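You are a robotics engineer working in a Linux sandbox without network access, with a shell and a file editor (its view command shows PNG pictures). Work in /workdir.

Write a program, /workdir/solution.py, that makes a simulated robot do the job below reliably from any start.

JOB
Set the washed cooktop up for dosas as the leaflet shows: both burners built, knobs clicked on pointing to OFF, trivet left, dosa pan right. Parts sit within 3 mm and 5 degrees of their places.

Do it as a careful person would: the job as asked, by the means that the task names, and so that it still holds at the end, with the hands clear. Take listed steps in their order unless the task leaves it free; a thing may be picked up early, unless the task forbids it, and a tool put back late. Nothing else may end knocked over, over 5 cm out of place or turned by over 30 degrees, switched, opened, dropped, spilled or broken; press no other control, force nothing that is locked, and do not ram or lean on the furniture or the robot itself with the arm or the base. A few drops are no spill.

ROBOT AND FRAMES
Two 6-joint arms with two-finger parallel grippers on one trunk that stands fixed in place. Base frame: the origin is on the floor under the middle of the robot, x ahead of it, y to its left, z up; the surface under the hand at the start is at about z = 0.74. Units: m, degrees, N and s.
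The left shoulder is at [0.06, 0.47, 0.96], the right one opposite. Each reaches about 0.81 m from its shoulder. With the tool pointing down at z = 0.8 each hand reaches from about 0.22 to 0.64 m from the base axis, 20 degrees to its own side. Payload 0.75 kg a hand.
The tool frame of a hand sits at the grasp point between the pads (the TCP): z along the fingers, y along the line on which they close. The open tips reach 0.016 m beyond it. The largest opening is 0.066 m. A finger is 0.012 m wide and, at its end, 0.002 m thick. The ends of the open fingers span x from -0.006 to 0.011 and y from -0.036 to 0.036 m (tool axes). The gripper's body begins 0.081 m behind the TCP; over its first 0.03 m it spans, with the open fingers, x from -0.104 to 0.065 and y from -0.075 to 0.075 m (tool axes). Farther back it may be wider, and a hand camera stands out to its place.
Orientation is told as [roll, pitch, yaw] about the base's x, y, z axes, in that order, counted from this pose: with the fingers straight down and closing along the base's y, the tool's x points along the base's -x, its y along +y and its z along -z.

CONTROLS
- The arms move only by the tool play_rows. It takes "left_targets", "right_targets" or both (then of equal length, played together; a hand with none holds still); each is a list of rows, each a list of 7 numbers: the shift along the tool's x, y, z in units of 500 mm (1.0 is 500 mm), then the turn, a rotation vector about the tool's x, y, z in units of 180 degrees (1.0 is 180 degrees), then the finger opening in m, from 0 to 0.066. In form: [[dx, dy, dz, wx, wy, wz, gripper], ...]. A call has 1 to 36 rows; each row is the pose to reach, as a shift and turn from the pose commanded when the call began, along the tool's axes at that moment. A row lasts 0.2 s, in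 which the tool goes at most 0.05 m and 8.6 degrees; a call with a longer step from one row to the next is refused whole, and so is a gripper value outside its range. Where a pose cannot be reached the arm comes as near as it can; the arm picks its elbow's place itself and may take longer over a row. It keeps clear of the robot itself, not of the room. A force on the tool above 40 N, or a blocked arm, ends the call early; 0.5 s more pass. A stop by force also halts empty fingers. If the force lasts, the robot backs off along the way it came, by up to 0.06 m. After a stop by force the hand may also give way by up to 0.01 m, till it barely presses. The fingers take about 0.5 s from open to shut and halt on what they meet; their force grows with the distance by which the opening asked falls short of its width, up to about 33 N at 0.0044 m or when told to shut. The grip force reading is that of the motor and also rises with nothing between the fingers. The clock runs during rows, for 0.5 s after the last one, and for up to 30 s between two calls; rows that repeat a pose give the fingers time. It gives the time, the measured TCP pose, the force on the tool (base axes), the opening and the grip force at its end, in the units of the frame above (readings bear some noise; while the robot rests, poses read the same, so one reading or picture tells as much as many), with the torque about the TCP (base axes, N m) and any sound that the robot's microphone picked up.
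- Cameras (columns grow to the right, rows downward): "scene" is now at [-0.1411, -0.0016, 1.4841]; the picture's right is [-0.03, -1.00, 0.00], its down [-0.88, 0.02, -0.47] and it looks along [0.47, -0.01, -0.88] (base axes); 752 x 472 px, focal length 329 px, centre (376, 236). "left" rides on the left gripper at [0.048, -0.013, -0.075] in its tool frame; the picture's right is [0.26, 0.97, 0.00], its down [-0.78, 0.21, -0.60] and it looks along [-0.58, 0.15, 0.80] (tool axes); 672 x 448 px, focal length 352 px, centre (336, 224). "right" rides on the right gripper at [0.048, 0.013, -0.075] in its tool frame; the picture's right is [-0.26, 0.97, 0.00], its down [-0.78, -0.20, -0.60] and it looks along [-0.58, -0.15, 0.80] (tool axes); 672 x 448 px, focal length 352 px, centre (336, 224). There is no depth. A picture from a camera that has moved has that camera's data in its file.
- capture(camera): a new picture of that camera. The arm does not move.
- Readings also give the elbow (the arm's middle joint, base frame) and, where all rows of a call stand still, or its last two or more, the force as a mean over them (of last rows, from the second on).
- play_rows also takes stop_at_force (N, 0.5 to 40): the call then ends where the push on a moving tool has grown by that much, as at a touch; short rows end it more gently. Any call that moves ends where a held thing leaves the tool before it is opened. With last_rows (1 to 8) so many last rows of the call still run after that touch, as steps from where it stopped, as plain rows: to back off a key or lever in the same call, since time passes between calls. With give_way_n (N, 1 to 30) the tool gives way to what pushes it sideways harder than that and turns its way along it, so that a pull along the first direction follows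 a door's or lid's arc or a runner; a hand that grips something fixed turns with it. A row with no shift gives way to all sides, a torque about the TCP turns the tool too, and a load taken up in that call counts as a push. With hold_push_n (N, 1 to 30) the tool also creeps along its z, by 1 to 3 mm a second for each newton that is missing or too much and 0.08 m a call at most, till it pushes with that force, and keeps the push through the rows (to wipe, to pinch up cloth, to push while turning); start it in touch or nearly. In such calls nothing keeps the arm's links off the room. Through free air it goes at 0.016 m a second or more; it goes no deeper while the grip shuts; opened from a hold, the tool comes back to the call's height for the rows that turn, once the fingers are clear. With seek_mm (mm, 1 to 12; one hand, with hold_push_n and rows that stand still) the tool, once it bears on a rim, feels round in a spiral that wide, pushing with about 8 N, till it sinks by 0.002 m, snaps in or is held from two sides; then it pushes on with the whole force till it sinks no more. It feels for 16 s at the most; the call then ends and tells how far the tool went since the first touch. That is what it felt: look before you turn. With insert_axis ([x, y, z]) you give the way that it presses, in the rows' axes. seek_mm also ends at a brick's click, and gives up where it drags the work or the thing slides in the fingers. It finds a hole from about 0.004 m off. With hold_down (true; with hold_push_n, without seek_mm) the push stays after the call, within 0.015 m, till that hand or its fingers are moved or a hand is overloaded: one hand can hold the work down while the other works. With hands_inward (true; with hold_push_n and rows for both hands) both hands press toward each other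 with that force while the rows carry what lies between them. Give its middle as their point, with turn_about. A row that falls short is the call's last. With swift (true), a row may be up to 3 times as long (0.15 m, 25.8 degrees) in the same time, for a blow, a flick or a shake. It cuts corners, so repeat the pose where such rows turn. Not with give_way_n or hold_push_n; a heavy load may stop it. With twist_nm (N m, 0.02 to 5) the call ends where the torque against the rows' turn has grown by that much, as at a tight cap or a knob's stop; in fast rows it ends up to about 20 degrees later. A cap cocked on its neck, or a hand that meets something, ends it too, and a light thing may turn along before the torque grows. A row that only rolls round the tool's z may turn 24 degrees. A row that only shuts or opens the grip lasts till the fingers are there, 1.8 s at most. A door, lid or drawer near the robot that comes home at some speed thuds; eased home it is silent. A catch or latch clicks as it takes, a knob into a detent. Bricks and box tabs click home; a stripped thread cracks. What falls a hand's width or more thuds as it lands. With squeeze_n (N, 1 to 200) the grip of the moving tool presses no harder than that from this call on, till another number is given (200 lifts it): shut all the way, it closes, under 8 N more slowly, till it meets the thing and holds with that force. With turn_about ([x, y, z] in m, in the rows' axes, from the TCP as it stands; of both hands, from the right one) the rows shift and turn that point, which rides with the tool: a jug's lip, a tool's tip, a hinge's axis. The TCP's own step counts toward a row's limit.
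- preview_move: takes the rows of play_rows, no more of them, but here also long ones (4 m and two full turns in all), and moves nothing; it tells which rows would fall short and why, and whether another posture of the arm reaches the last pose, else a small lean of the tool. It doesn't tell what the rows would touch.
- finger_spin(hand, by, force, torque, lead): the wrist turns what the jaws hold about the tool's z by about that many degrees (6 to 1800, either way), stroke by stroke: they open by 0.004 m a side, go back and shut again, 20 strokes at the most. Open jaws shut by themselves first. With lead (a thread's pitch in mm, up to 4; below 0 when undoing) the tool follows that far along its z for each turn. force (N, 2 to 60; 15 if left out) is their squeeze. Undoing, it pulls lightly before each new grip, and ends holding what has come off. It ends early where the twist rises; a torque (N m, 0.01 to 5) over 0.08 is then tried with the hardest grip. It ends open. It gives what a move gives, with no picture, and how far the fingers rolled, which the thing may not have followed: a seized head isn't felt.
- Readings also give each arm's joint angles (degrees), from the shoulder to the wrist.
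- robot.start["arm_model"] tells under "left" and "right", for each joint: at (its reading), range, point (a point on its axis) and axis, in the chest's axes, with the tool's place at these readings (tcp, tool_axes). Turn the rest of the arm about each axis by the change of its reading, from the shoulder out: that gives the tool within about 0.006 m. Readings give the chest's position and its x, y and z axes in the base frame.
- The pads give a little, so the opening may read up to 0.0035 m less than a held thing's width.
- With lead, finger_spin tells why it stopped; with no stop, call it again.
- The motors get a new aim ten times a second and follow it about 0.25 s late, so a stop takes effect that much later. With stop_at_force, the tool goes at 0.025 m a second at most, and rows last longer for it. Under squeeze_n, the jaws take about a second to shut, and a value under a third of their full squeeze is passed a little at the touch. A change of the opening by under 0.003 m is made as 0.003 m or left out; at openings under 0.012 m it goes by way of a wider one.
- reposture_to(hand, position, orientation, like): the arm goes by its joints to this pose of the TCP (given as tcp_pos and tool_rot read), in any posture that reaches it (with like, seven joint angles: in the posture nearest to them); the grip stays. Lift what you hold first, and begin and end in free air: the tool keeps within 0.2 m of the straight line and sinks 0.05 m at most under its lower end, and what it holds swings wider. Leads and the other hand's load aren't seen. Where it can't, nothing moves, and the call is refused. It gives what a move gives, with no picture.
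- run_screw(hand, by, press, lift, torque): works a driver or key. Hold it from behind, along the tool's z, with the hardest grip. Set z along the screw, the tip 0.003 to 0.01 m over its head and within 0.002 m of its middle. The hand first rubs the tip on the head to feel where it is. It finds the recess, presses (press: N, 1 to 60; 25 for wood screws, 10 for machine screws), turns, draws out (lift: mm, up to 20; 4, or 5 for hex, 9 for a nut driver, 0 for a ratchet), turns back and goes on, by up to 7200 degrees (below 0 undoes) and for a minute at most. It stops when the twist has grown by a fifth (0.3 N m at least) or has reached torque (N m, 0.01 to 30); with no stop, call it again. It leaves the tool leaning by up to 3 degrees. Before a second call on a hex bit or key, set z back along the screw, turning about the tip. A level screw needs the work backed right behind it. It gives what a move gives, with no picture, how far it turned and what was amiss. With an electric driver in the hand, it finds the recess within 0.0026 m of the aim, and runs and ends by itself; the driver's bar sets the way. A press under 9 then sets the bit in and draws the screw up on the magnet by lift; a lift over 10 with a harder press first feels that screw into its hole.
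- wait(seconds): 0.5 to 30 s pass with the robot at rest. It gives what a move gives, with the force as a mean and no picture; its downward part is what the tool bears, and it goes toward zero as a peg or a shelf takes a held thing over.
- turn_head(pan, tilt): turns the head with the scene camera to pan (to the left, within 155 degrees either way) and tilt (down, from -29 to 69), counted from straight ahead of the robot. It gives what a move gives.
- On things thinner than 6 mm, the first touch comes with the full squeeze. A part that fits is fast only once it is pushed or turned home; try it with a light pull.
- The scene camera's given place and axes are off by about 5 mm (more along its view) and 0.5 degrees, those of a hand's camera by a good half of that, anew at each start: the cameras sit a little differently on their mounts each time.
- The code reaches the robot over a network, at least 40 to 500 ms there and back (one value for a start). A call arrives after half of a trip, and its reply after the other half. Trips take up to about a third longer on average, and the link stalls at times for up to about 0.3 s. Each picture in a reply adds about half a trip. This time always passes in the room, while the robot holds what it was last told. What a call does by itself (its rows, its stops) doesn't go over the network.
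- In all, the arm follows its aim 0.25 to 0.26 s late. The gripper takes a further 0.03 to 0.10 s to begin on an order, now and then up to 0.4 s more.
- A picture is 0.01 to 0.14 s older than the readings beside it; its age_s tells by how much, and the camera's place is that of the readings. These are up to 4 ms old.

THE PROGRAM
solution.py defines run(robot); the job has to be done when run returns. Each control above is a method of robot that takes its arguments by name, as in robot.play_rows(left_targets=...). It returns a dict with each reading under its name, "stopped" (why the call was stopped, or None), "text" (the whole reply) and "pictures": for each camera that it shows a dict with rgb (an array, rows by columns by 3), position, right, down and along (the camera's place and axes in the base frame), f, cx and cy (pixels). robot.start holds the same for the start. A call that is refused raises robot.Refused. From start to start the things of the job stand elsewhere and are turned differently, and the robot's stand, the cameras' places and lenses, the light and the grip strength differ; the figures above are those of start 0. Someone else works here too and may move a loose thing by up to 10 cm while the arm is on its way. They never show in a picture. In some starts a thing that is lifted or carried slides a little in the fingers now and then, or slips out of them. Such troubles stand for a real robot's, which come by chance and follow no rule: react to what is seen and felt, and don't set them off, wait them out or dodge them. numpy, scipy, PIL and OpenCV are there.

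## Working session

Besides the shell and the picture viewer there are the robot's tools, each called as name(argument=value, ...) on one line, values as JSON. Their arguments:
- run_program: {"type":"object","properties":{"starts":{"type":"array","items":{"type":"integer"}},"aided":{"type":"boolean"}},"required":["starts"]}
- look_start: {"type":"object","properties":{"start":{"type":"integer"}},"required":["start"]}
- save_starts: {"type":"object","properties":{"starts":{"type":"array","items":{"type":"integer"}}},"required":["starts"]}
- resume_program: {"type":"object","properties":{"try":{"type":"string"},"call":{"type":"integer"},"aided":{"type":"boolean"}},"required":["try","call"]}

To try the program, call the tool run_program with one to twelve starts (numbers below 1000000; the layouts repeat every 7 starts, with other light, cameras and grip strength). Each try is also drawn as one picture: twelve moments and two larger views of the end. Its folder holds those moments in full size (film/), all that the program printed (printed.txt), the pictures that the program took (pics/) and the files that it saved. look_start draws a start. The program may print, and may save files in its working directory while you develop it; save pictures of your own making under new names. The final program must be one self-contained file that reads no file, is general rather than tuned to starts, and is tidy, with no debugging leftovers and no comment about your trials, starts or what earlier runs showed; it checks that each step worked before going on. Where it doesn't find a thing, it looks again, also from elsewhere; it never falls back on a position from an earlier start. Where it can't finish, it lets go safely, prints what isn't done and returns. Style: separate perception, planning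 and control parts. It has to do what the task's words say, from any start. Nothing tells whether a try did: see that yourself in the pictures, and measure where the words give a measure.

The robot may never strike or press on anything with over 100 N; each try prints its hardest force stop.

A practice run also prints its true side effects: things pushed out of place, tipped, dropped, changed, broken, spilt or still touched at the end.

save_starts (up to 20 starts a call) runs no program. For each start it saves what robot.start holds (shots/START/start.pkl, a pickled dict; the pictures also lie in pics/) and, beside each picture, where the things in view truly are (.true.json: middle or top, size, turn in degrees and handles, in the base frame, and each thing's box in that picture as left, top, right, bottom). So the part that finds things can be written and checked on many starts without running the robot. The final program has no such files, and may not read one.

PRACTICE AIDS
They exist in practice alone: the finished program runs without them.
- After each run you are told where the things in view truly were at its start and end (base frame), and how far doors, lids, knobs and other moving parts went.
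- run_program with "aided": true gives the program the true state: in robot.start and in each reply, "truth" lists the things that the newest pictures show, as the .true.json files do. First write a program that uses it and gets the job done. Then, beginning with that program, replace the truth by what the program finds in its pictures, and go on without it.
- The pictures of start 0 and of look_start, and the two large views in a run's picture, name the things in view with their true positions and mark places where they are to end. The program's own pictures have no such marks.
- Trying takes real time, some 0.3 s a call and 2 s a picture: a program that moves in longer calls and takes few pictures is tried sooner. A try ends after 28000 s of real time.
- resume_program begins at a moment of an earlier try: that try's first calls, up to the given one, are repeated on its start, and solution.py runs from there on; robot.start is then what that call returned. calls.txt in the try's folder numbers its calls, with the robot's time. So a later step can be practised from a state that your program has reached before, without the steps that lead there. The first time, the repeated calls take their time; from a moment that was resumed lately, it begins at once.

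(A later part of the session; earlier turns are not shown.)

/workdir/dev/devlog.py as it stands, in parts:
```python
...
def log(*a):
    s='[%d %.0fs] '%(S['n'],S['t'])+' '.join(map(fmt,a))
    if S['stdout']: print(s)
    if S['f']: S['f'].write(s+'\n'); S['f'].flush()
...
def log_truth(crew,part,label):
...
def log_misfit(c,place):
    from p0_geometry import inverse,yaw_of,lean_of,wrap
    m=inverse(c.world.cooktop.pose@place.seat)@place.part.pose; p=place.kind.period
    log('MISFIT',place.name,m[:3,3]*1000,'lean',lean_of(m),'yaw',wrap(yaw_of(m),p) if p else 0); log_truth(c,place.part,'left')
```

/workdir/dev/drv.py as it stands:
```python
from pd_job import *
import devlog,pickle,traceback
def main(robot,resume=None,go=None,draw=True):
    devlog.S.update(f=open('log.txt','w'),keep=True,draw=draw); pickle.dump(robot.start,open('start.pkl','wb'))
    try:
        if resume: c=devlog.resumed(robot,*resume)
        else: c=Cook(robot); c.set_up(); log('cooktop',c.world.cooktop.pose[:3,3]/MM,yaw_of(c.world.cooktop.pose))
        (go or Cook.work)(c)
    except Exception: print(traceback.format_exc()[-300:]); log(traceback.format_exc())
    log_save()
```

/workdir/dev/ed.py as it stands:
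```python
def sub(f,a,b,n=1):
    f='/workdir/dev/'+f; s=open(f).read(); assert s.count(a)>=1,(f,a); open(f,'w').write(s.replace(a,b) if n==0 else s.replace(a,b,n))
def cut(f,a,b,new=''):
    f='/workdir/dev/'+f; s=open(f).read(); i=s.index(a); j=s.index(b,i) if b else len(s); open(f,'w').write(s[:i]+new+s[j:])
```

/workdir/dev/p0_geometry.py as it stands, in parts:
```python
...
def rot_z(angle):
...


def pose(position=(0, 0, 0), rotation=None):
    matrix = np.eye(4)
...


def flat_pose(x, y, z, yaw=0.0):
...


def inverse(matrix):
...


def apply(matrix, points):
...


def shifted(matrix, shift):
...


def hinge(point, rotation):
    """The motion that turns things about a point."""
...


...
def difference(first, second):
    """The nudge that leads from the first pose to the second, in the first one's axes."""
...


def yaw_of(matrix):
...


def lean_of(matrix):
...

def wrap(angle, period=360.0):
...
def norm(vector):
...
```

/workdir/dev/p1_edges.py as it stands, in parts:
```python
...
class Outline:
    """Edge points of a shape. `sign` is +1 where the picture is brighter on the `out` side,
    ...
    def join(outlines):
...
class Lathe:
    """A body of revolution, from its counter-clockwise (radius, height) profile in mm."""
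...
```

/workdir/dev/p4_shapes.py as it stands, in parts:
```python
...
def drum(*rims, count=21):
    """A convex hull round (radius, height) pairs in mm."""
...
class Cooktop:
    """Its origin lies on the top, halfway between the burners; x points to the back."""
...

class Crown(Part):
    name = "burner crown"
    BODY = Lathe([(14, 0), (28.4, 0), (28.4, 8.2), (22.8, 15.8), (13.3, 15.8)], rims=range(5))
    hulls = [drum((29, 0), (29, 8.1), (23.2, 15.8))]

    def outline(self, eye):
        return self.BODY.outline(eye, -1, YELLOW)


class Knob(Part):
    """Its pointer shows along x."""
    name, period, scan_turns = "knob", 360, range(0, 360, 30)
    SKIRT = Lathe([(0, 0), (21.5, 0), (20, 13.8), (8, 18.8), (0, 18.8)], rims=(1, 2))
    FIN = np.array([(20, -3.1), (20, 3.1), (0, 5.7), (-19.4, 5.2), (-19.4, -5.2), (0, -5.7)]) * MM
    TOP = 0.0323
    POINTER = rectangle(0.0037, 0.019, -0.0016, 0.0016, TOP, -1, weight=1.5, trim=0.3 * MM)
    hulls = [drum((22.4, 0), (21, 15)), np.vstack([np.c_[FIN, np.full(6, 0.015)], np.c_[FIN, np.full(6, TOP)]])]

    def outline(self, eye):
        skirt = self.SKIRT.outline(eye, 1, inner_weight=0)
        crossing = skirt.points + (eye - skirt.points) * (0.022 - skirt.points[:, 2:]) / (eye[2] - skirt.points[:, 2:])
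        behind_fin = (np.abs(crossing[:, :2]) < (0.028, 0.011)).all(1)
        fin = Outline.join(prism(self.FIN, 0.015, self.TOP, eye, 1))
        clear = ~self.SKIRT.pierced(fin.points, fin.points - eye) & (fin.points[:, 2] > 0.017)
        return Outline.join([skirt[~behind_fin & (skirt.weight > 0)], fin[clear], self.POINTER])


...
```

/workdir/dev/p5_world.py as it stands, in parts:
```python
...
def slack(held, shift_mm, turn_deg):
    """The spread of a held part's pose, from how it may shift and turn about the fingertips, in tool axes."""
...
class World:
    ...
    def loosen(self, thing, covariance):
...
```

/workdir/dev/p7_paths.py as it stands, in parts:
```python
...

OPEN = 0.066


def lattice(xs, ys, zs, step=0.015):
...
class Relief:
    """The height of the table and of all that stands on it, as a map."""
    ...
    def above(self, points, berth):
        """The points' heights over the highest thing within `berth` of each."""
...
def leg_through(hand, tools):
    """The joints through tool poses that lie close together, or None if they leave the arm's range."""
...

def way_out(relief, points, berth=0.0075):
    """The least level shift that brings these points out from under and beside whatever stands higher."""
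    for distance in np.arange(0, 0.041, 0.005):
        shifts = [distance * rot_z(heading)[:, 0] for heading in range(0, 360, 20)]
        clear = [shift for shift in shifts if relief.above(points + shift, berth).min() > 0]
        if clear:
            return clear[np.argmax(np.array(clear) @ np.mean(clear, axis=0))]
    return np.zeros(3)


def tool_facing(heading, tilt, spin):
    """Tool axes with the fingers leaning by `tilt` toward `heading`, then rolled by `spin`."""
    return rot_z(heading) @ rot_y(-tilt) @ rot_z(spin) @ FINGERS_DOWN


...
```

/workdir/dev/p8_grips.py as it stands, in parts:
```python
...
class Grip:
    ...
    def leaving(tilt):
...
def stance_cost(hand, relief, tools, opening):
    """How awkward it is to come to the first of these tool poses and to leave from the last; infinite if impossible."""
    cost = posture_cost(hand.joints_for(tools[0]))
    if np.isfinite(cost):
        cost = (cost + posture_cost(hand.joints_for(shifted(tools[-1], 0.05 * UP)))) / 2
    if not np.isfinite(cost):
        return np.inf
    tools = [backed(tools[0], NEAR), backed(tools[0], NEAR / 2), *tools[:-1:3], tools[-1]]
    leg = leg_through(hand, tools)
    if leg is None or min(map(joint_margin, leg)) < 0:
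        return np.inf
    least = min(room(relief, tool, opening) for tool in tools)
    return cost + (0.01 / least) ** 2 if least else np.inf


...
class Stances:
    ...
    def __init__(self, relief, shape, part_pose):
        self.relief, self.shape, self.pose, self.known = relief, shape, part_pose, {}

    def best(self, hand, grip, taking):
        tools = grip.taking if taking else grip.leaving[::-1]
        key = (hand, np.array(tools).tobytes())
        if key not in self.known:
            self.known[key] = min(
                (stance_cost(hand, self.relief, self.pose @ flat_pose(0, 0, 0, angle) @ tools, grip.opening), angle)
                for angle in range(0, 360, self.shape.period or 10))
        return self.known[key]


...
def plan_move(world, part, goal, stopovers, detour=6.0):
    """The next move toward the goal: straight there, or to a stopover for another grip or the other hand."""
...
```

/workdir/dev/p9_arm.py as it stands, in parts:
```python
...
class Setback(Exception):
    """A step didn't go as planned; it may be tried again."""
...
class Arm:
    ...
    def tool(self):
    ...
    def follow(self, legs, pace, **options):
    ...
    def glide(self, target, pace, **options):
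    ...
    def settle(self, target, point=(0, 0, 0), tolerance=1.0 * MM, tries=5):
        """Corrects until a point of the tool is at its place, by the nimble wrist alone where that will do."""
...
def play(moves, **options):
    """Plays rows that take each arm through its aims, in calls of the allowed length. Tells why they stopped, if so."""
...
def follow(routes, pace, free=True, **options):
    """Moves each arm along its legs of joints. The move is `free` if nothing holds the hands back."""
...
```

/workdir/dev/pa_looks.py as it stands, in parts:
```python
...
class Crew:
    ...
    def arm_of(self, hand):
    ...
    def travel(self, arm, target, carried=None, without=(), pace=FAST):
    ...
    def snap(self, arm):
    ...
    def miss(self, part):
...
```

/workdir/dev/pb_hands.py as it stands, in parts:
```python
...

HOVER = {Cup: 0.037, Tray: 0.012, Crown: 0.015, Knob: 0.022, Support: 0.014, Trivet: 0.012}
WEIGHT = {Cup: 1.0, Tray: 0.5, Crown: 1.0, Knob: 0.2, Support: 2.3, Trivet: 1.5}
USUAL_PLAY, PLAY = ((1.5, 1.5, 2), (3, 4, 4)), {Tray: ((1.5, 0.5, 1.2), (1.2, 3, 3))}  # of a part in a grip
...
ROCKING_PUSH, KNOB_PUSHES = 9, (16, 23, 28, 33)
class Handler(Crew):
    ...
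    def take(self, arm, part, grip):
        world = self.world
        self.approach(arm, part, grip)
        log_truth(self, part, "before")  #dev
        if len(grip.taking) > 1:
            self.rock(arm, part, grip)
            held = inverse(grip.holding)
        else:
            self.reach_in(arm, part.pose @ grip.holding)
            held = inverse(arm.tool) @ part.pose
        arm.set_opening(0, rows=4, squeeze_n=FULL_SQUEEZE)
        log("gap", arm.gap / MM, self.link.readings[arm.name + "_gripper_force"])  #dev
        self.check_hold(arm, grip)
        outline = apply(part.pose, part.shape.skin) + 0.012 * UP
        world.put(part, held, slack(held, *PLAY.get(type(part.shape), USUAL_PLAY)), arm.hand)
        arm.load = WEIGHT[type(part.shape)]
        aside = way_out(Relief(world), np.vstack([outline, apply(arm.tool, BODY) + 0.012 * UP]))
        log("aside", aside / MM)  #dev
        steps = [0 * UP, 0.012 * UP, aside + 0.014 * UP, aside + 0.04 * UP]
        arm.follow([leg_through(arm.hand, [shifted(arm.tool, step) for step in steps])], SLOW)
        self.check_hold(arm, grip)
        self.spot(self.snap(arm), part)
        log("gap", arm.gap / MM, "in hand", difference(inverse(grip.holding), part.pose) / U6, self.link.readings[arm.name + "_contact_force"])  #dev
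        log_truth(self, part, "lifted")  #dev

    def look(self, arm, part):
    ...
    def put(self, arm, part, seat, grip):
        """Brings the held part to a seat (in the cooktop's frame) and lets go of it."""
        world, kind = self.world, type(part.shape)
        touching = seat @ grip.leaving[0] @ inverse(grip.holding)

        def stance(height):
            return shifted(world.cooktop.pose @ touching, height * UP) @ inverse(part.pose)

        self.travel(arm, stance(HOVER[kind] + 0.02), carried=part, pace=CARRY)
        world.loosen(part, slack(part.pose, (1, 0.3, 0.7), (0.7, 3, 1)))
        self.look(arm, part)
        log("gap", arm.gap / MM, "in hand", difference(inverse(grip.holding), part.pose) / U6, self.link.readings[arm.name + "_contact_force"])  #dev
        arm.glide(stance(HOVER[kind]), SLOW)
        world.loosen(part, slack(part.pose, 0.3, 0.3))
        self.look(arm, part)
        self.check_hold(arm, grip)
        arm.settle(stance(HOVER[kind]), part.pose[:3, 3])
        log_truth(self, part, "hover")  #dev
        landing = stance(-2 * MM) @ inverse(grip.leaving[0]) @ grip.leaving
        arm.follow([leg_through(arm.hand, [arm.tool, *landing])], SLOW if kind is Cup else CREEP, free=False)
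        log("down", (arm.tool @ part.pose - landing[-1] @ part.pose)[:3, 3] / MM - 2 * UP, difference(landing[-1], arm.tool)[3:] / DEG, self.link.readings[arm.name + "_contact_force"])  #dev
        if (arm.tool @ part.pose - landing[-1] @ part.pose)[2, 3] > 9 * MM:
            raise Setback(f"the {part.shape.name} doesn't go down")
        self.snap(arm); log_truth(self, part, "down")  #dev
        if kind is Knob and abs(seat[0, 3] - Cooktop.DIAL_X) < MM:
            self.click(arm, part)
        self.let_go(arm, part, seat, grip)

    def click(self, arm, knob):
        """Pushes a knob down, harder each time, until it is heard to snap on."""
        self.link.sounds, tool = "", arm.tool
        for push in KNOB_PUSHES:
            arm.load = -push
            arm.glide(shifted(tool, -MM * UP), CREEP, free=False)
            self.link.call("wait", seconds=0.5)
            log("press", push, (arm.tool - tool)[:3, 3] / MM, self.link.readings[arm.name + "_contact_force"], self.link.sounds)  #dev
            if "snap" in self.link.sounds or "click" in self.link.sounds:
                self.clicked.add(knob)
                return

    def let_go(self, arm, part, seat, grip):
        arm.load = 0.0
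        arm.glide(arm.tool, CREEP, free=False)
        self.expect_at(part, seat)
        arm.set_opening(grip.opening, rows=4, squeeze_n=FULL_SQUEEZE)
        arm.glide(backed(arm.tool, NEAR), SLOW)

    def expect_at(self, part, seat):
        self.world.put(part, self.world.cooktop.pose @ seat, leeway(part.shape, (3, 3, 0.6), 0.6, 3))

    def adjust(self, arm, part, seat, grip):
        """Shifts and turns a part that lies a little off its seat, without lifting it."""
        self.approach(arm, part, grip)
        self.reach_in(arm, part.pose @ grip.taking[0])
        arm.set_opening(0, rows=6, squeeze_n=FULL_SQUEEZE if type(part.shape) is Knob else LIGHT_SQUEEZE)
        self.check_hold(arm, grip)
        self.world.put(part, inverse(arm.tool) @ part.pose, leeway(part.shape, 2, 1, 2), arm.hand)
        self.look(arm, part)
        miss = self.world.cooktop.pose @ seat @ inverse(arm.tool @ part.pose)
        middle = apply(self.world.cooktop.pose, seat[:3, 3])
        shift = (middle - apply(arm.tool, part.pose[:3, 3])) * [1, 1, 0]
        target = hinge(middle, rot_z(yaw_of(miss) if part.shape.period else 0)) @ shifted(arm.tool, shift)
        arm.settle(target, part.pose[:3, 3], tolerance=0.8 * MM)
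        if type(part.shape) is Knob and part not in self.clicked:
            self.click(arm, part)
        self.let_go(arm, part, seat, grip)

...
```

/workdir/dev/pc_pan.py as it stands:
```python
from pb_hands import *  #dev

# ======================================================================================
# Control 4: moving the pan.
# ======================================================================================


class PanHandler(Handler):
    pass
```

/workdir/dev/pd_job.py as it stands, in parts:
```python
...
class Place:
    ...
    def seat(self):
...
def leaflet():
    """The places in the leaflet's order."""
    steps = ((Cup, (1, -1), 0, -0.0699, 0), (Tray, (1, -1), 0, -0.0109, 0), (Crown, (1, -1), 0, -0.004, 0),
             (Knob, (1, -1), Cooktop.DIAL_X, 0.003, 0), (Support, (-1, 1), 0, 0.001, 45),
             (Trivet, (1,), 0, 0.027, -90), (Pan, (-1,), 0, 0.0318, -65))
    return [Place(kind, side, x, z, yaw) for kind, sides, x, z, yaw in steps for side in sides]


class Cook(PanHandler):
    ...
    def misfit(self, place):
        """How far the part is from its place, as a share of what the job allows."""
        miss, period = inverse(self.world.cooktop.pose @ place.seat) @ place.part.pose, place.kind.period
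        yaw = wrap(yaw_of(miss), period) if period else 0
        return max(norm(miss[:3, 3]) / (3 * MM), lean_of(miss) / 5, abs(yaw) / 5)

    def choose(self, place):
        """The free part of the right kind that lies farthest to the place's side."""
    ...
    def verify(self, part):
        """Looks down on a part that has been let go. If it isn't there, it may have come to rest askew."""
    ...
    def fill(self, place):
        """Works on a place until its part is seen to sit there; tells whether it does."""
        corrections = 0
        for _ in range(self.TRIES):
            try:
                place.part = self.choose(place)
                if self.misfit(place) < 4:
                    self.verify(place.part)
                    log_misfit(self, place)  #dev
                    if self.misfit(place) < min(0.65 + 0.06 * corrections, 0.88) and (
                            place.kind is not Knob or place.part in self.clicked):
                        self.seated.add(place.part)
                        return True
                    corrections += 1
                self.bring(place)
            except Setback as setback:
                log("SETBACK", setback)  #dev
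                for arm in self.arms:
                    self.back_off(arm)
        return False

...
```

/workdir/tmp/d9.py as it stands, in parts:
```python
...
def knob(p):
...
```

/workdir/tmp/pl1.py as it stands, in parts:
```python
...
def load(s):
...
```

```bash
cd /workdir/dev; python3 - <<'E'
from ed import *
cut('p4_shapes.py','class Crown(Part):','class Knob(Part):','''class Crown(Part):
    name, roughness = "burner crown", 0.6 * MM
    BODY = Lathe([(14, 0), (29, 0), (29, 8.2), (23.3, 15.8), (13.6, 15.8)], rims=range(5))
    hulls = [drum((29, 0), (29, 8.1), (23.2, 15.8))]

    def outline(self, eye):
        edges = self.BODY.outline(eye, -1, YELLOW, inner_weight=0.25)
        outer = edges[edges.channel == YELLOW]
        return Outline.join([edges, Outline.of(outer.points, outer.tangent, outer.out, 0)])


''')
sub('pb_hands.py','Knob: 0.022','Knob: 0.015')
cut('pb_hands.py','        arm.settle(stance(HOVER[kind]), part.pose[:3, 3])','    def click(','''        log_truth(self, part, "hover")  #dev
        if kind is Knob and abs(seat[0, 3] - Cooktop.DIAL_X) < MM:
            self.thread(arm, part, stance)
            self.click(arm, part)
        else:
            self.land(arm, part, stance, grip)
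        self.snap(arm); log_truth(self, part, "down")  #dev
        self.let_go(arm, part, seat, grip)

    def land(self, arm, part, stance, grip):
        kind = type(part.shape)
        arm.settle(stance(HOVER[kind]), part.pose[:3, 3])
        landing = stance(-2 * MM) @ inverse(grip.leaving[0]) @ grip.leaving
        arm.follow([leg_through(arm.hand, [arm.tool, *landing])], SLOW if kind is Cup else CREEP, free=False)
        log("down", (arm.tool @ part.pose - landing[-1] @ part.pose)[:3, 3] / MM - 2 * UP, difference(landing[-1], arm.tool)[3:] / DEG, self.link.readings[arm.name + "_contact_force"])  #dev
        if (arm.tool @ part.pose - landing[-1] @ part.pose)[2, 3] > 9 * MM:
            raise Setback(f"the {part.shape.name} doesn't go down")

    def thread(self, arm, knob, stance):
        """Lowers a knob over its spindle, feeling round for it if need be, and turns it true."""
        def on_spindle():
            log("thread", (arm.tool @ knob.pose - stance(0) @ knob.pose)[:3, 3] / MM, yaw_of(arm.tool @ inverse(stance(0))), self.link.readings[arm.name + "_contact_force"])  #dev
            return (arm.tool @ knob.pose - stance(0) @ knob.pose)[2, 3] < 7.5 * MM

        arm.settle(stance(HOVER[Knob]), knob.pose[:3, 3], tolerance=0.6 * MM)
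        self.link.sounds = ""
        arm.glide(stance(8 * MM), CREEP, free=False)
        arm.load = -4
        arm.glide(stance(3 * MM), CREEP, free=False)
        if not on_spindle():
            play({arm: [arm.aim] * 2}, hold_push_n=9, seek_mm=5, insert_axis=(-arm.aim[2, :3]).tolist())
        if not on_spindle():
            raise Setback("the knob doesn't go onto its spindle")
        self.world.loosen(knob, slack(knob.pose, 0.7, 2))
        self.look(arm, knob)
        self.turn_true(arm, knob, stance(0) @ knob.pose)
        on_spindle()  #dev

    def turn_true(self, arm, knob, goal):
        """Turns a knob about its spindle until it points as the goal does."""
        for _ in range(3):
            where = arm.tool @ knob.pose
            angle = wrap(yaw_of(goal) - yaw_of(where))
            log("turn true", angle, self.link.readings[arm.name + "_wrist_torque"])  #dev
            if abs(angle) > 1:
                arm.glide(hinge(where[:3, 3], rot_z(angle)) @ arm.tool, CREEP, free=False)

''')
sub('pb_hands.py','''        self.link.sounds, tool = "", arm.tool
        for push in KNOB_PUSHES:
            arm.load = -push
''','''        tool = arm.tool
        for push in KNOB_PUSHES:
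            if "snap" in self.link.sounds or "click" in self.link.sounds:
                break
            arm.load = -push
''')
sub('pb_hands.py','''            if "snap" in self.link.sounds or "click" in self.link.sounds:
                self.clicked.add(knob)
                return
''','''        if "snap" in self.link.sounds or "click" in self.link.sounds:
            self.clicked.add(knob)
''')
sub('pb_hands.py','''        if type(part.shape) is Knob and part not in self.clicked:
''','''        if type(part.shape) is Knob and part not in self.clicked:
            self.link.sounds = ""
''')
sub('pd_job.py','''        corrections = 0
''','''        corrections = 4 if place.kind in (Cup, Crown) else 0
''')
E
cat > e6.py <<'E'
from drv import *
def go(c):
    W=c.world; place=c.places[7]; part=place.part=c.choose(place); seat=place.seat
    m=plan_move(W,part,W.cooktop.pose@seat,[]); arm=c.arm_of(m.hand); c.take(arm,part,m.grip)
    def stance(h,off=(0,0),yaw=0): return shifted(W.cooktop.pose@seat@flat_pose(0,0,0,yaw),np.r_[off,0]*MM+h*UP)@inverse(part.pose)
    c.travel(arm,stance(.035),carried=part,pace=CARRY); c.look(arm,part); arm.glide(stance(.015),SLOW); c.look(arm,part)
    for off in [(0,0),(-2,2.5),(3,1),(0,-3.5)]:
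        log('OFF',off)
        try: c.thread(arm,part,lambda h: stance(h,off))
        except Setback as e: log('SETBACK',e)
        c.snap(arm); log_truth(c,part,'thread')
        arm.load=0; arm.glide(shifted(arm.tool,.015*UP),CREEP,free=False); W.loosen(part,slack(part.pose,1,2)); c.look(arm,part)
    c.thread(arm,part,lambda h: stance(h,yaw=7)); c.click(arm,part); c.snap(arm); log_truth(c,part,'clicked')
    c.let_go(arm,part,seat,m.grip); c.verify(part); log_misfit(c,place)
    c.fill(place)
E
cd ..; cat solution.py
```

```text
import sys; sys.path.insert(0,'/workdir/dev')
from e6 import *
def run(robot): main(robot,('042_start1',297),go)
```

resume_program(try="042_start1", call=297, aided=true)

```text
start 1: the program ran to its end; ended at 885 s after 55 calls; force stops 0; side effects: hob knob right is still touched; picture: runs/044_start1/film.png
truly, at the start (base frame, m): burner cup middle [0.344, 0.085, 0.776], turned -83.0 degrees; washed drip tray middle [0.289, 0.223, 0.747], turned -90.0 degrees; brass burner crown middle [0.353, -0.101, 0.748], turned -107.0 degrees; washed pan support middle [0.608, 0.325, 0.755], turned -50.0 degrees; burner cup middle [0.347, -0.003, 0.776], turned -85.0 degrees; washed drip tray middle [0.308, -0.495, 0.747], turned -98.0 degrees; brass burner crown middle [0.241, -0.068, 0.748], turned -107.0 degrees; washed pan support middle [0.329, 0.466, 0.755], turned -42.0 degrees; washed trivet middle [0.339, -0.311, 0.745], turned -91.0 degrees; washed dosa pan middle [0.62, -0.458, 0.753], turned -3.0 degrees; cooktop knob middle [0.235, 0.076, 0.756], turned -50.0 degrees; cooktop knob middle [0.351, -0.191, 0.756], turned -138.0 degrees
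truly, at the end (base frame, m): burner cup middle [0.585, 0.085, 0.8], turned -114.0 degrees; washed drip tray middle [0.586, 0.082, 0.83], turned -67.0 degrees; brass burner crown middle [0.584, -0.185, 0.838], turned -106.0 degrees; washed pan support middle [0.608, 0.325, 0.755], turned -50.0 degrees; burner cup middle [0.585, -0.185, 0.8], turned -75.0 degrees; washed drip tray middle [0.583, -0.184, 0.83], turned 60.0 degrees; brass burner crown middle [0.584, 0.085, 0.838], turned 11.0 degrees; washed pan support middle [0.329, 0.466, 0.755], turned -42.0 degrees; washed trivet middle [0.339, -0.311, 0.745], turned -91.0 degrees; washed dosa pan middle [0.62, -0.458, 0.753], turned -3.0 degrees; cooktop knob middle [0.419, 0.085, 0.853], turned -91.0 degrees; cooktop knob middle [0.414, -0.189, 0.866], turned -83.0 degrees
, line 142, in thread
    arm.settle(stance(HOVER[Knob]), knob.pose[:3, 3], tolerance=0.6 * MM)
    ~~~~~~~~~~^^^^^^^^^^^^^^^^^^^^^^^^^^^^^^^^^^^^^^^^^^^^^^^^^^^^^^^^^^^
  File "/workdir/dev/p9_arm.py", line 125, in settle
    raise Setback("the hand is blocked")
p9_arm.Setback: the hand is blocked
```

```bash
cd /workdir; dev/lg 044 80 190
```

```text
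[303 772s] TRUTH before Knob [ 351. -191.  756.] z [740. 772.] yaw -48 tilt 0 | est-true [-6.38 -0.04  2.39] dyaw -0.255 lean 0.262
[304 775s] at grip [ 0.24  0.75  1.38 -0.13 -0.36 -0.3 ] dz -1.38
[305 777s] gap 40.9 27
[305 777s] aside [-5.  0.  0.]
[307 780s] gap 40.9 in hand [ 0.46  0.57  0.98  0.46 -1.44 -1.35] [3.6, 4.4, -0.8]
[307 780s] INHAND lifted true [0.21 1.56 2.22] est [-0.8   0.17  3.47]
[307 780s] TRUTH lifted Knob [ 346. -186.  797.] z [781. 814.] yaw -48 tilt 1 | est-true [-4.73 -1.09  1.58] dyaw -0.781 lean 2.06
[311 788s] OFF (0, 0)
[317 801s] thread [ 0.19 -1.32  1.48] 0.202 [3.7, 1.8, 0.8]
[317 801s] thread [ 0.19 -1.32  1.48] 0.202 [3.7, 1.8, 0.8]
[318 801s] turn true 0.0342 [0.01, 0.08, 0.07]
[318 801s] turn true 0.0342 [0.01, 0.08, 0.07]
[318 801s] turn true 0.0342 [0.01, 0.08, 0.07]
[318 801s] thread [ 0.04 -1.59  1.19] -0.0334 [3.7, 1.8, 0.8]
[319 801s] INHAND thread true [-1.79  2.84  1.99] est [-0.56 -0.2   5.37]
[319 801s] TRUTH thread Knob [ 418. -186.  857.] z [839. 875.] yaw -3 tilt 3 | est-true [-3.58 -1.4  -1.13] dyaw 2.62 lean 1.23
[321 804s] OFF (-2, 2.5)
[326 816s] thread [ 1.71  0.88 10.3 ] 0.259 [1.1, -0.9, 11.2]
[327 825s] STOP play_rows stopped in row 2 (right hand): it sank and bears again, or is held from two sides; the commanded pose is now the measured one
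[327 825s] thread [ 2.8  -3.04 -1.28] 0.0804 [-2.1, -0.7, 4.5]
[328 825s] turn true 3.56 [-0.1, -0.03, -0.01]
[329 828s] turn true -0.449 [0.07, -0.15, 0.02]
[329 828s] turn true -0.449 [0.07, -0.15, 0.02]
[329 828s] thread [ 2.1  -4.34  0.32] 0.45 [-3.3, -2.2, -1.0]
[330 828s] INHAND thread true [-3.02  2.47  2.53] est [-1.32 -0.28  5.53]
[330 828s] TRUTH thread Knob [ 418. -186.  856.] z [839. 872.] yaw 0 tilt 1 | est-true [-3.88 -1.4  -0.96] dyaw 0.114 lean 2.28
[332 831s] OFF (3, 1)
[339 848s] thread [ 2.8   2.15 11.01] 0.489 [-1.4, -2.3, 5.7]
[340 861s] thread [ 2.86 -9.77  9.15] 0.207 [3.9, 3.3, 8.2]
[340 861s] SETBACK the knob doesn't go onto its spindle
[341 861s] INHAND thread true [-3.18  2.76  2.48] est [-1.38 -0.42  5.58]
[341 861s] TRUTH thread Knob [ 423. -194.  865.] z [846. 885.] yaw 0 tilt 8 | est-true [-3.41 -1.26 -1.16] dyaw -0.108 lean 2.58
[343 864s] OFF (0, -3.5)
[346 874s] SETBACK the hand is blocked
[347 874s] INHAND thread true [-2.34  2.09  2.03] est [-0.81 -0.26  5.03]
[347 874s] TRUTH thread Knob [ 413. -193.  866.] z [847. 885.] yaw 1 tilt 7 | est-true [-4.23 -0.98 -0.98] dyaw 0.196 lean 0.565
p9_arm.Setback: the hand is blocked
```

```bash
cd /workdir/dev; python3 - <<'E'
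from ed import *
sub('pb_hands.py','Knob: 0.015','Knob: 0.017')
sub('pb_hands.py','''            if abs(angle) > 1:
                arm.glide(hinge(where[:3, 3], rot_z(angle)) @ arm.tool, CREEP, free=False)
''','''            if abs(angle) < 1:
                return
            arm.glide(hinge(where[:3, 3], rot_z(angle)) @ arm.tool, CREEP, free=False)
''')
cut('e6.py','    for off in [','    c.thread(arm,part,lambda h: stance(h,yaw=7))')
sub('e6.py','stance(.015)','stance(.017)')
E
```

```text
(no output)
```

resume_program(try="042_start1", call=297, aided=true)

```text
start 1: the program ran to its end; ended at 867 s after 56 calls; force stops 0; side effects: none; picture: runs/045_start1/film.png
truly, at the start (base frame, m): burner cup middle [0.344, 0.085, 0.776], turned -83.0 degrees; washed drip tray middle [0.289, 0.223, 0.747], turned -90.0 degrees; brass burner crown middle [0.353, -0.101, 0.748], turned -107.0 degrees; washed pan support middle [0.608, 0.325, 0.755], turned -50.0 degrees; burner cup middle [0.347, -0.003, 0.776], turned -85.0 degrees; washed drip tray middle [0.308, -0.495, 0.747], turned -98.0 degrees; brass burner crown middle [0.241, -0.068, 0.748], turned -107.0 degrees; washed pan support middle [0.329, 0.466, 0.755], turned -42.0 degrees; washed trivet middle [0.339, -0.311, 0.745], turned -91.0 degrees; washed dosa pan middle [0.62, -0.458, 0.753], turned -3.0 degrees; cooktop knob middle [0.235, 0.076, 0.756], turned -50.0 degrees; cooktop knob middle [0.351, -0.191, 0.756], turned -138.0 degrees
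truly, at the end (base frame, m): burner cup middle [0.585, 0.085, 0.8], turned -114.0 degrees; washed drip tray middle [0.586, 0.082, 0.83], turned -67.0 degrees; brass burner crown middle [0.584, -0.185, 0.838], turned -106.0 degrees; washed pan support middle [0.608, 0.325, 0.755], turned -50.0 degrees; burner cup middle [0.585, -0.185, 0.8], turned -75.0 degrees; washed drip tray middle [0.583, -0.184, 0.83], turned 60.0 degrees; brass burner crown middle [0.584, 0.085, 0.838], turned 11.0 degrees; washed pan support middle [0.329, 0.466, 0.755], turned -42.0 degrees; washed trivet middle [0.339, -0.311, 0.745], turned -91.0 degrees; washed dosa pan middle [0.62, -0.458, 0.753], turned -3.0 degrees; cooktop knob middle [0.419, 0.085, 0.853], turned -91.0 degrees; cooktop knob middle [0.419, -0.185, 0.853], turned -90.0 degrees; leaflet middle [0.849, -0.05, 0.993], turned -90.0 degrees
```

```bash
cd /workdir; dev/lg 045 50 170 | tail -n +7
```

```text
[306 778s] TRUTH lifted Knob [ 344. -188.  796.] z [780. 812.] yaw -48 tilt 0 | est-true [-3.1  -0.12 -1.07] dyaw 0.497 lean 5.5
[317 803s] thread [ 0.02 -1.81  1.3 ] 0.634 [-1.5, 0.0, 0.1]
[317 803s] thread [ 0.02 -1.81  1.3 ] 0.634 [-1.5, 0.0, 0.1]
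[318 803s] turn true -1.22 [0.03, -0.1, -0.04]
[319 806s] turn true -0.441 [-0.11, 0.12, 0.0]
[319 806s] thread [ 0.85 -1.12  0.54] 0.439 [4.4, 4.3, 2.7]
[321 808s] press 16 [-0.81 -0.96 -2.76] [6.0, 3.6, 11.5] 
[323 812s] press 23 [-1.61 -1.59 -3.23] [6.3, 6.2, 13.7] 
[325 816s] press 28 [-2.02 -1.75 -3.75] [5.4, 8.2, 17.9] 
[327 821s] press 33 [-2.22 -1.99 -3.66] [11.4, 11.5, 20.7] 
[328 821s] INHAND clicked true [-7.7   0.91  2.96] est [-1.92  0.    6.21]
[328 821s] TRUTH clicked Knob [ 419. -186.  854.] z [838. 870.] yaw 2 tilt 0 | est-true [-6.63 -4.4  -2.6 ] dyaw 9.72 lean 3.47
[333 832s] MISFIT right knob [-0.29 -0.12  1.48] lean 0.318 yaw 2.75
[333 832s] TRUTH left Knob [ 419. -185.  854.] z [838. 870.] yaw 2 tilt 0 | est-true [-4.83 -1.26  2.14] dyaw 0.41 lean 0.386
[335 834s] MISFIT right knob [-0.36 -0.15  2.11] lean 0.258 yaw 2.61
[335 834s] TRUTH left Knob [ 419. -185.  854.] z [838. 870.] yaw 2 tilt 0 | est-true [-4.84 -1.18  2.77] dyaw 0.27 lean 0.324
[335 834s] ===== right knob right adjust tilt 0 0 w 12 cost 0.327 goal [-165.7 -135.     3. ] 0
[340 844s] at grip [-0.15  1.06  1.07 -0.04 -0.15  0.19] dz -1.07
[346 854s] press 16 [-0.2   0.1  -1.09] [-1.6, -2.3, 12.9] 
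[347 856s]   > heard: snap
[348 857s] press 23 [-0.09  0.1  -2.09] [2.2, 0.6, 17.6] snap
[353 867s] MISFIT right knob [-0.17 -0.02  1.15] lean 0.169 yaw 0.105
[353 867s] TRUTH left Knob [ 419. -185.  853.] z [837. 869.] yaw 0 tilt 0 | est-true [-4.7  -0.54  2.71] dyaw -0.203 lean 0.239
```

```bash
cd /workdir/dev; python3 - <<'E'
from ed import *
sub('pb_hands.py','''            self.thread(arm, part, stance)
            self.click(arm, part)
''','''            self.thread(arm, part, stance)
            self.click(arm, part, KNOB_PUSHES if grip.width < 0.02 else ())
''')
sub('pb_hands.py','def click(self, arm, knob):','def click(self, arm, knob, pushes=KNOB_PUSHES):')
sub('pb_hands.py','for push in KNOB_PUSHES:','for push in pushes:')
sub('pd_job.py','return max(norm(miss[:3, 3]) / (3 * MM), lean_of(miss) / 5, abs(yaw) / 5)','return max(norm(miss[:2, 3]) / (3 * MM), abs(miss[2, 3]) / (3 * MM), lean_of(miss) / 5, abs(yaw) / 5)')
E
cat > ../solution.py <<'E'
import sys; sys.path.insert(0,'/workdir/dev')
from drv import *
def run(robot): main(robot,('042_start1',297))
E
```

```text
(no output)
```

resume_program(try="042_start1", call=297, aided=true)

```text
start 1: the program ran to its end; ended at 1188 s after 190 calls; force stops 0; side effects: none; picture: runs/046_start1/film.png
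truly, at the start (base frame, m): burner cup middle [0.344, 0.085, 0.776], turned -83.0 degrees; washed drip tray middle [0.289, 0.223, 0.747], turned -90.0 degrees; brass burner crown middle [0.353, -0.101, 0.748], turned -107.0 degrees; washed pan support middle [0.608, 0.325, 0.755], turned -50.0 degrees; burner cup middle [0.347, -0.003, 0.776], turned -85.0 degrees; washed drip tray middle [0.308, -0.495, 0.747], turned -98.0 degrees; brass burner crown middle [0.241, -0.068, 0.748], turned -107.0 degrees; washed pan support middle [0.329, 0.466, 0.755], turned -42.0 degrees; washed trivet middle [0.339, -0.311, 0.745], turned -91.0 degrees; washed dosa pan middle [0.62, -0.458, 0.753], turned -3.0 degrees; cooktop knob middle [0.235, 0.076, 0.756], turned -50.0 degrees; cooktop knob middle [0.351, -0.191, 0.756], turned -138.0 degrees
truly, at the end (base frame, m): burner cup middle [0.585, 0.085, 0.8], turned -114.0 degrees; washed drip tray middle [0.586, 0.083, 0.83], turned -67.0 degrees; brass burner crown middle [0.584, -0.185, 0.838], turned -106.0 degrees; washed pan support middle [0.587, -0.186, 0.852], turned 45.0 degrees; burner cup middle [0.585, -0.185, 0.8], turned -75.0 degrees; washed drip tray middle [0.583, -0.184, 0.83], turned 60.0 degrees; brass burner crown middle [0.584, 0.085, 0.838], turned 11.0 degrees; washed pan support middle [0.585, 0.083, 0.85], turned 135.0 degrees; washed trivet middle [0.585, 0.084, 0.866], turned -90.0 degrees; washed dosa pan middle [0.62, -0.458, 0.753], turned -3.0 degrees; cooktop knob middle [0.419, 0.085, 0.853], turned -91.0 degrees; cooktop knob middle [0.419, -0.185, 0.853], turned -90.0 degrees
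```

```bash
cd /workdir; dev/lq 046
```

```text
 #297 #297 #297 #297 #297 #297 #297 #297
[297 0s] ===== right knob right  tilt 20 20 w 42 cost 7.62
[322 808s] MISFIT right knob [0.   0.12 2.14] lean 0.0491 yaw -4.85 T [ 419. -185.  854.] yaw -5 tilt 0 
[322 808s] ===== right knob right adjust tilt 0 0 w 12 cost 0.327
[333 829s] press 16 [-0.4  -0.09 -0.5 ] [4.5, 3.0, 15.7] 
[334 831s]   > heard: snap
[335 832s] press 23 [-0.09  0.3  -1.7 ] [6.0, 4.0, 19.2] snap
[340 842s] MISFIT right knob [-0.12 -0.09  1.45] lean 0.21 yaw -0.116 T [ 419. -185.  853.] yaw 0 tilt 0  #340
[340 842s] ===== right pan support left  tilt 18 18 w 53.5 cost 7.85
[363 901s] ===== right pan support right  tilt 0 0 w 53.5 cost 0.654
[386 957s] MISFIT right pan support [-0.12  2.74  0.14] lean 0.14 yaw -0.166 T [ 583. -183.  850.] yaw 45 tilt 0 
[386 957s] ===== right pan support right  tilt 0 0 w 53.5 cost 0.653
[407 996s] MISFIT right pan support [ 1.03 -1.66  1.31] lean 0.853 yaw 0.382 T [ 587. -186.  852.] yaw 45 tilt 1  #407
[407 996s] ===== left pan support left  tilt 24 24 w 53.5 cost 1.98
[430 1053s] MISFIT left pan support [-1.18 -1.41  0.38] lean 0.0477 yaw 0.462 T [585.  83. 850.] yaw 135 tilt 0  #430
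[430 1053s] ===== left trivet right  tilt 24 24 w 17 cost 9.51
[441 1080s] STOP play_rows stopped in row 7 (right hand): the held thing left the tool; the commanded pose is now the measured one
[441 1080s] SETBACK in put stopped in row 7 (right hand): the held thing left the tool; the commanded pose is now the measured one 0
[442 1081s] SETBACK stopped in row 7 (right hand): the held thing left the tool; the commanded pose is now the measured one
[442 1081s] MISSING trivet [ 326.85 -313.71  836.  ]
[445 1087s] ===== left trivet right  tilt 24 24 w 17 cost 9.5
[462 1124s] ===== left trivet left  tilt 24 24 w 17 cost 1.61
[486 1182s] MISFIT left trivet [1.11 0.05 1.1 ] lean 0.0599 yaw -0.299 T [585.  84. 866.] yaw -90 tilt 0  #486
```

```bash
cd /workdir; dev/lg 046 400 170 | grep -v CHECKP | awk '/===== left trivet/{f=1} f' | sed 's/ z \[[^]]*\]//' | head -60
```

```text
[430 1053s] ===== left trivet right  tilt 24 24 w 17 cost 9.51 goal [-148.    0.    0.] -120
[436 1070s] TRUTH before Trivet [ 339. -311.  745.] yaw -91 tilt 0 | est-true [-7.47 -1.43  0.93] dyaw -0.238 lean 0.0929
[437 1073s] at grip [ 2.31  0.82  0.45  0.01  0.04 -0.08] dz -1.35
[438 1074s] gap 16.3 26.8
[438 1074s] aside [0. 0. 0.]
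[440 1077s] gap 17.5 in hand [ 1.52 -1.57 -7.59 -7.43 -0.39 -0.87] [0.8, -0.7, -2.9]
[440 1077s] INHAND lifted true [  6.3  -40.11  27.11] est [  7.83 -41.82  20.49]
[440 1077s] TRUTH lifted Trivet [ 335. -310.  768.] yaw -91 tilt 16 | est-true [-5.88 -5.58  6.34] dyaw -1.98 lean 7.83
[441 1080s] STOP play_rows stopped in row 7 (right hand): the held thing left the tool; the commanded pose is now the measured one
[441 1080s] SETBACK in put stopped in row 7 (right hand): the held thing left the tool; the commanded pose is now the measured one 0
[442 1081s] SETBACK stopped in row 7 (right hand): the held thing left the tool; the commanded pose is now the measured one
[442 1081s] MISSING trivet [ 326.85 -313.71  836.  ]
[445 1087s] ===== left trivet right  tilt 24 24 w 17 cost 9.5 goal [-148.    0.    0.] -120
[449 1096s] TRUTH before Trivet [ 334. -314.  745.] yaw -88 tilt 0 | est-true [-7.   -1.86  1.97] dyaw -0.159 lean 0.13
[450 1100s] at grip [-1.63 -4.28 -0.2   0.65 -0.17 -0.  ] dz 0.847
[451 1101s] gap 16.3 27.2
[451 1101s] aside [-20.   0.   0.]
[453 1105s] gap 16.4 in hand [ 2.75 -0.44 -3.27 -1.93  0.14  0.13] [2.3, 1.3, -3.4]
[453 1105s] INHAND lifted true [  6.32 -41.16  16.19] est [  7.22 -42.51  16.  ]
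[453 1105s] TRUTH lifted Trivet [ 321. -312.  785.] yaw -88 tilt 1 | est-true [-5.63 -2.73  1.8 ] dyaw -0.342 lean 0.989
[455 1112s] gap 16.4 in hand [ 2.73 -0.42 -3.06 -2.03  0.04  0.14] [4.1, 5.5, -0.7]
[457 1115s] INHAND hover true [  5.63 -40.62  15.5 ] est [  7.32 -42.51  15.64]
[457 1115s] TRUTH hover Trivet [439. -49. 852.] yaw -120 tilt 0 | est-true [-6.13 -4.13  1.23] dyaw -0.985 lean 0.0985
[458 1118s] down [2.53 1.17 1.49] [ 0.35 -0.31  0.16] [-0.3, 0.2, -1.4]
[459 1118s] INHAND down true [  6.6  -40.38  15.56] est [  7.32 -42.51  15.64]
[459 1118s] TRUTH down Trivet [440. -48. 840.] yaw -120 tilt 0 | est-true [-5.48 -3.49  1.68] dyaw -0.7 lean 0.35
[462 1124s] ===== left trivet left  tilt 24 24 w 17 cost 1.61 goal [  0. 135.  27.] -90
[468 1143s] TRUTH before Trivet [440. -49. 840.] yaw -120 tilt 0 | est-true [-4.95 -1.39  1.17] dyaw -0.406 lean 0.656
[469 1146s] at grip [ 0.51  0.04  0.04 -0.   -0.06 -0.03] dz 0.171
[470 1148s] gap 16.4 26.8
[470 1148s] aside [0. 0. 0.]
[472 1151s] gap 16.4 in hand [ 0.41  0.   -0.23  2.18 -0.17 -0.1 ] [0.5, -0.8, -3.4]
[472 1151s] INHAND lifted true [ 9.89 47.6  16.97] est [10.26 48.8  16.71]
[472 1151s] TRUTH lifted Trivet [442. -49. 877.] yaw -120 tilt 0 | est-true [-5.35 -2.54  1.57] dyaw -0.505 lean 2.78
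[474 1155s] gap 16.4 in hand [ 0.38  1.89  0.34  3.89 -0.06  0.11] [-7.0, 5.6, -2.8]
[476 1158s] INHAND hover true [ 8.66 45.57 17.98] est [12.31 48.74 17.04]
[476 1158s] TRUTH hover Trivet [584.  86. 879.] yaw -90 tilt 4 | est-true [-1.89 -4.6   3.33] dyaw -0.466 lean 0.0621
[479 1165s] down [ 2.67 -1.62  3.46] [-0.41  0.83  0.1 ] [4.6, -2.5, 0.2]
[480 1165s] INHAND down true [ 8.63 45.81 16.91] est [12.31 48.74 17.04]
[480 1165s] TRUTH down Trivet [585.  84. 868.] yaw -91 tilt 3 | est-true [-1.5  -4.36  2.39] dyaw 0.357 lean 0.813
[486 1182s] MISFIT left trivet [1.11 0.05 1.1 ] lean 0.0599 yaw -0.299
[486 1182s] TRUTH left Trivet [585.  84. 866.] yaw -90 tilt 0 | est-true [-4.05 -3.87  2.03] dyaw -0.703 lean 0.112
```

```bash
cd /workdir/dev; cat > /tmp/t4.py <<'E'
import sys; sys.path.insert(0,'/workdir/dev')
from drv import *
import pickle
n,c=pickle.load(open('/workdir/runs/046_start1/state_430.pkl','rb')); W=c.world
part=[p for p in W.parts if type(p.shape) is Trivet][0]; print(part.pose[:3,3]/MM,yaw_of(part.pose),W.cooktop.pose[:3,3]/MM)
ct=W.cooktop.pose
st=[ct@flat_pose(-.148,0,0,y) for y in range(0,360,30)]
m=plan_move(W,part,ct@c.places[10].seat,st); tool=part.pose@m.grip.holding; print(tool[:3,3]/MM,tool[:3,2])
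R=Relief(W,[part]); o=apply(part.pose,part.shape.skin)+.012*UP; b=apply(tool,BODY)+.012*UP
for d in range(0,41,5):
    s=np.array([-d*MM,0,0]); print(d,R.above(o+s,.0075).min()/MM,R.above(b+s,.0075).min()/MM)
E
python3 /tmp/t4.py
```

```text
[ 330.97 -311.85  742.29] -91.12205495575583 [580.31 -53.48 835.44]
[ 288.09 -313.66  761.  ] [ 0.01  0.41 -0.91]
0 -81.55645098407949 63.12264133725576
5 -81.54817730640951 63.12264133725576
10 -81.54817730640951 63.12264133725576
15 -81.54817730640951 63.12264133725576
20 12.401548033273757 -14.45998342109156
25 12.401548033273757 -14.45998342109156
30 12.401548033273757 -14.45998342109156
35 12.401548033273757 -14.45998342109156
40 12.401548033273757 -14.45998342109156
```

```bash
cd /workdir/dev; head -3 ../runs/046_start1/calls.txt | cut -c1-150; tail -4 ../runs/046_start1/calls.txt | cut -c1-150; python3 - <<'E'
from ed import *
cut('p7_paths.py','def way_out(','def tool_facing(','''def way_out(relief, shape, part_pose):
    """The least shift that eases a part off the table and out from under and beside whatever stands higher."""
    points = apply(part_pose, shape.skin) + EASE
    for distance in np.arange(0, 0.041, 0.005) if part_pose[2, 3] < relief.heights.min() + 0.02 else ():
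        shifts = [distance * rot_z(heading)[:, 0] for heading in range(0, 360, 20)]
        clear = [shift for shift in shifts if relief.above(points + shift, 0.0075).min() > 0]
        if clear:
            return clear[np.argmax(np.array(clear) @ np.mean(clear, axis=0))] + EASE
    return EASE


''')
sub('p7_paths.py','OPEN = 0.066\n','OPEN = 0.066\nEASE = 0.012 * UP\n')
sub('p8_grips.py','''        self.relief, self.shape, self.pose, self.known = relief, shape, part_pose, {}
''','''        self.relief, self.shape, self.pose, self.known = relief, shape, part_pose, {}
        self.eased = shifted(part_pose, way_out(relief, shape, part_pose))

    def cost(self, hand, grip, tools):
        placed = [*(self.pose @ tools), self.eased @ tools[-1]]
        return stance_cost(hand, self.relief, placed, grip.opening)
''')
sub('p8_grips.py','''            self.known[key] = min(
                (stance_cost(hand, self.relief, self.pose @ flat_pose(0, 0, 0, angle) @ tools, grip.opening), angle)
                for angle in range(0, 360, self.shape.period or 10))
''','''            self.known[key] = min((self.cost(hand, grip, flat_pose(0, 0, 0, angle) @ tools), angle)
                                  for angle in range(0, 360, self.shape.period or 10))
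''')
sub('p8_grips.py','''shifted(tools[-1], 0.05 * UP)''','''shifted(tools[-1], 0.04 * UP)''')
sub('p8_grips.py','''*tools[:-1:3], tools[-1]]''','''*tools[:-2:3], *tools[-2:]]''')
cut('pb_hands.py','        outline = apply(part.pose, part.shape.skin)','        arm.follow([leg_through(arm.hand, [shifted(arm.tool, step)','''        aside = way_out(Relief(world, [part]), part.shape, part.pose)
        world.put(part, held, slack(held, *PLAY.get(type(part.shape), USUAL_PLAY)), arm.hand)
        arm.load = WEIGHT[type(part.shape)]
        log("aside", aside / MM)  #dev
        steps = [0 * UP, EASE, aside + 2 * MM * UP, aside + 0.028 * UP]
''')
sub('pd_job.py','Cooktop.DIAL_X, 0.003, 0','Cooktop.DIAL_X, 0.004, 0')
sub('pd_job.py','return max(norm(miss[:2, 3]) / (3 * MM), abs(miss[2, 3]) / (3 * MM), lean_of(miss) / 5, abs(yaw) / 5)','return max(norm(miss[:3, 3]) / (3 * MM), lean_of(miss) / 5, abs(yaw) / 5)')
sub('pb_hands.py','Knob: 0.017','Knob: 0.016')
sub('pb_hands.py','< 7.5 * MM','< 6.5 * MM')
sub('pb_hands.py','stance(8 * MM)','stance(7 * MM)')
sub('pb_hands.py','stance(3 * MM)','stance(2 * MM)')
E
python3 /tmp/t4.py | head -2; cat e3.py
```

```text
1 2.1 s reposture_to
2 4.2 s reposture_to
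3 5.3 s turn_head
484 1179.2 s play_rows
485 1182.2 s play_rows
486 1182.3 s capture
487 1188.0 s play_rows
[ 330.97 -311.85  742.29] -91.12205495575583 [580.31 -53.48 835.44]
[ 288.07 -315.19  758.73] [ 0. -0. -1.]
from e1 import *
BASE_R,TIP=0.100,np.array([-0.1755,0,0.021])
def reared(angle):
    "pan pose (in its lying frame) with ear +x raised by angle"
    first=math.degrees(math.atan2(TIP[2],-TIP[0]-BASE_R))
    a=hinge(np.array([-BASE_R,0,0]),rot_y(-min(angle,first)))
    return hinge(apply(a,TIP),rot_y(-max(angle-first,0)))@a
def ear_pinch(psi,m,r=.150,ov=.032,gap=None,half=.021):
    flat=np.array([[-math.sin(psi*DEG),0,-math.cos(psi*DEG)],[-math.cos(psi*DEG),0,math.sin(psi*DEG)],[0,1,0]])
    flat=rot_y(-3.4)@flat
    edge=np.array([r,0,.0205])-half*flat[:,2]
    axes=flat@rot_x(m)
    g=ov*math.tan(m*DEG)+.004/math.cos(m*DEG) if gap is None else gap
    return pose(edge+axes@np.array([-.0042,g/2,ov-.016]),axes)
def F(c,arm): 
    r=c.link.readings; return np.array(r[arm.name+'_contact_force']),np.array(r[arm.name+'_wrist_torque'])
def tr(c,label):
    for t in devlog.S.get('truth',[]):
        if 'dosa' in t['name']: log('TRUTH',label,np.array(t['centre'])*1000,'yaw',t['yaw'],'tilt',t['tilt'],t['foot_top_z'])
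def turn_pan(c,R,pan,az):
    g=best_take(c,R,pan,grips((140,0,13),0,54,66,[0]))
    c.approach(R,pan,g); R.glide(pan.pose@g.holding,SLOW,free=False); R.set_opening(0,rows=6,squeeze_n=15)
    ear=unit(g.holding[:3,3]*[1,1,0]); now=math.degrees(math.atan2(*(pan.pose[:3,:3]@ear)[1::-1]))%360
    wheel=apply(pan.pose,-.033*ear); mid=hinge(wheel,rot_z(195-now)); d=rot_z(195)[:,0]
    s=max((wheel[0]-.52)/-d[0],0); pull=pose(s*d)
    M=[hinge(wheel,rot_z(a)) for a in np.linspace(0,195-now,6)]+[pose(k*s*d)@mid for k in (.25,.5,.75,1)]+[pull@hinge(wheel,rot_z(a)) for a in np.linspace(195-now,az-now,8)[1:]]
    t0=R.tool; R.follow([leg_through(R.hand,[m@t0 for m in M])],SLOW*1.5,free=False)
    log('turned gap',R.gap/MM,*F(c,R)); c.world.put(pan,M[-1]@pan.pose,leeway(pan.shape,(10,10,1),.5,6)); log('expected',pan.pose[:3,3]/MM,yaw_of(pan.pose))
    R.set_opening(OPEN,squeeze_n=200); R.glide(shifted(R.tool,.08*UP),CARRY); c.spot(c.snap(R),pan); log_truth(c,pan,'turned')
def go3(robot,steps):
    c=setup(robot); W=c.world; L,R=arm_of(c,'left'),arm_of(c,'right')
    pan=[p for p in W.parts if type(p.shape) is Pan][0]
    for p in W.parts:
        if p is not pan and p.pose[1,3]<-.2: p.pose=shifted(p.pose,[0,0,0])
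    turn_pan(c,R,pan,298)
    if pan.pose[1,0]>0: pan.pose=pan.pose@flat_pose(0,0,0,180)
    psi=70; t=ear_pinch(psi,35,gap=.036); g=Grip([t],t,t,.004,.034,0)
    c.travel(R,backed(pan.pose@t,.12)); c.confirm(R,pan); R.opening=.034
    R.glide(backed(pan.pose@t,.05),CARRY); c.confirm(R,pan); R.settle(backed(pan.pose@t,.05),FINGERTIP)
    R.glide(pan.pose@t,SLOW,free=False); log('at',difference(pan.pose@t,R.tool)/U6,*F(c,R)); c.snap(R); tr(c,'at')
    R.set_opening(0,rows=6,squeeze_n=200); log('gap',R.gap/MM,*F(c,R)); c.snap(R); tr(c,'closed')
    P=pan.pose; tool=lambda a:P@reared(a)@ear_pinch(psi,max(35-1.75*a,0))
    def to(a0,a1,load):
        R.load=load; R.follow([leg_through(R.hand,[R.tool]+[tool(a) for a in np.linspace(a0,a1,2+int(abs(a1-a0)/4))[1:]])],SLOW,free=False)
        c.link.call('wait',seconds=.5); log('angle',a1,'gap',R.gap/MM,*F(c,R),'off',(R.tool-tool(a1))[:3,3]/MM,difference(tool(a1),R.tool)[3:]/DEG); c.link.capture('scene'); tr(c,'')
    A=[0,10,20,30,25,30,25,45,65,88]
    for a0,a1 in zip(A,A[1:]): to(a0,a1,7)
    c.snap(R); low=R.tool; R.load=14
    for dz in (.03,.06,.03,.06,.03):
        R.glide(shifted(low,dz*UP),SLOW,free=False); c.link.call('wait',seconds=3); log('hang',dz,'gap',R.gap/MM,*F(c,R),'off',(R.tool-low)[:3,3]/MM); c.link.capture('scene'); tr(c,'')
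    c.snap(R); R.glide(low,SLOW,free=False)
    A=[88,65,45,20,0]
    for a0,a1 in zip(A,A[1:]): to(a0,a1,7)
    R.load=0; R.glide(tool(0),CREEP,free=False); R.set_opening(.04); R.glide(backed(R.tool,.06),SLOW); c.snap(R); tr(c,'end')
```

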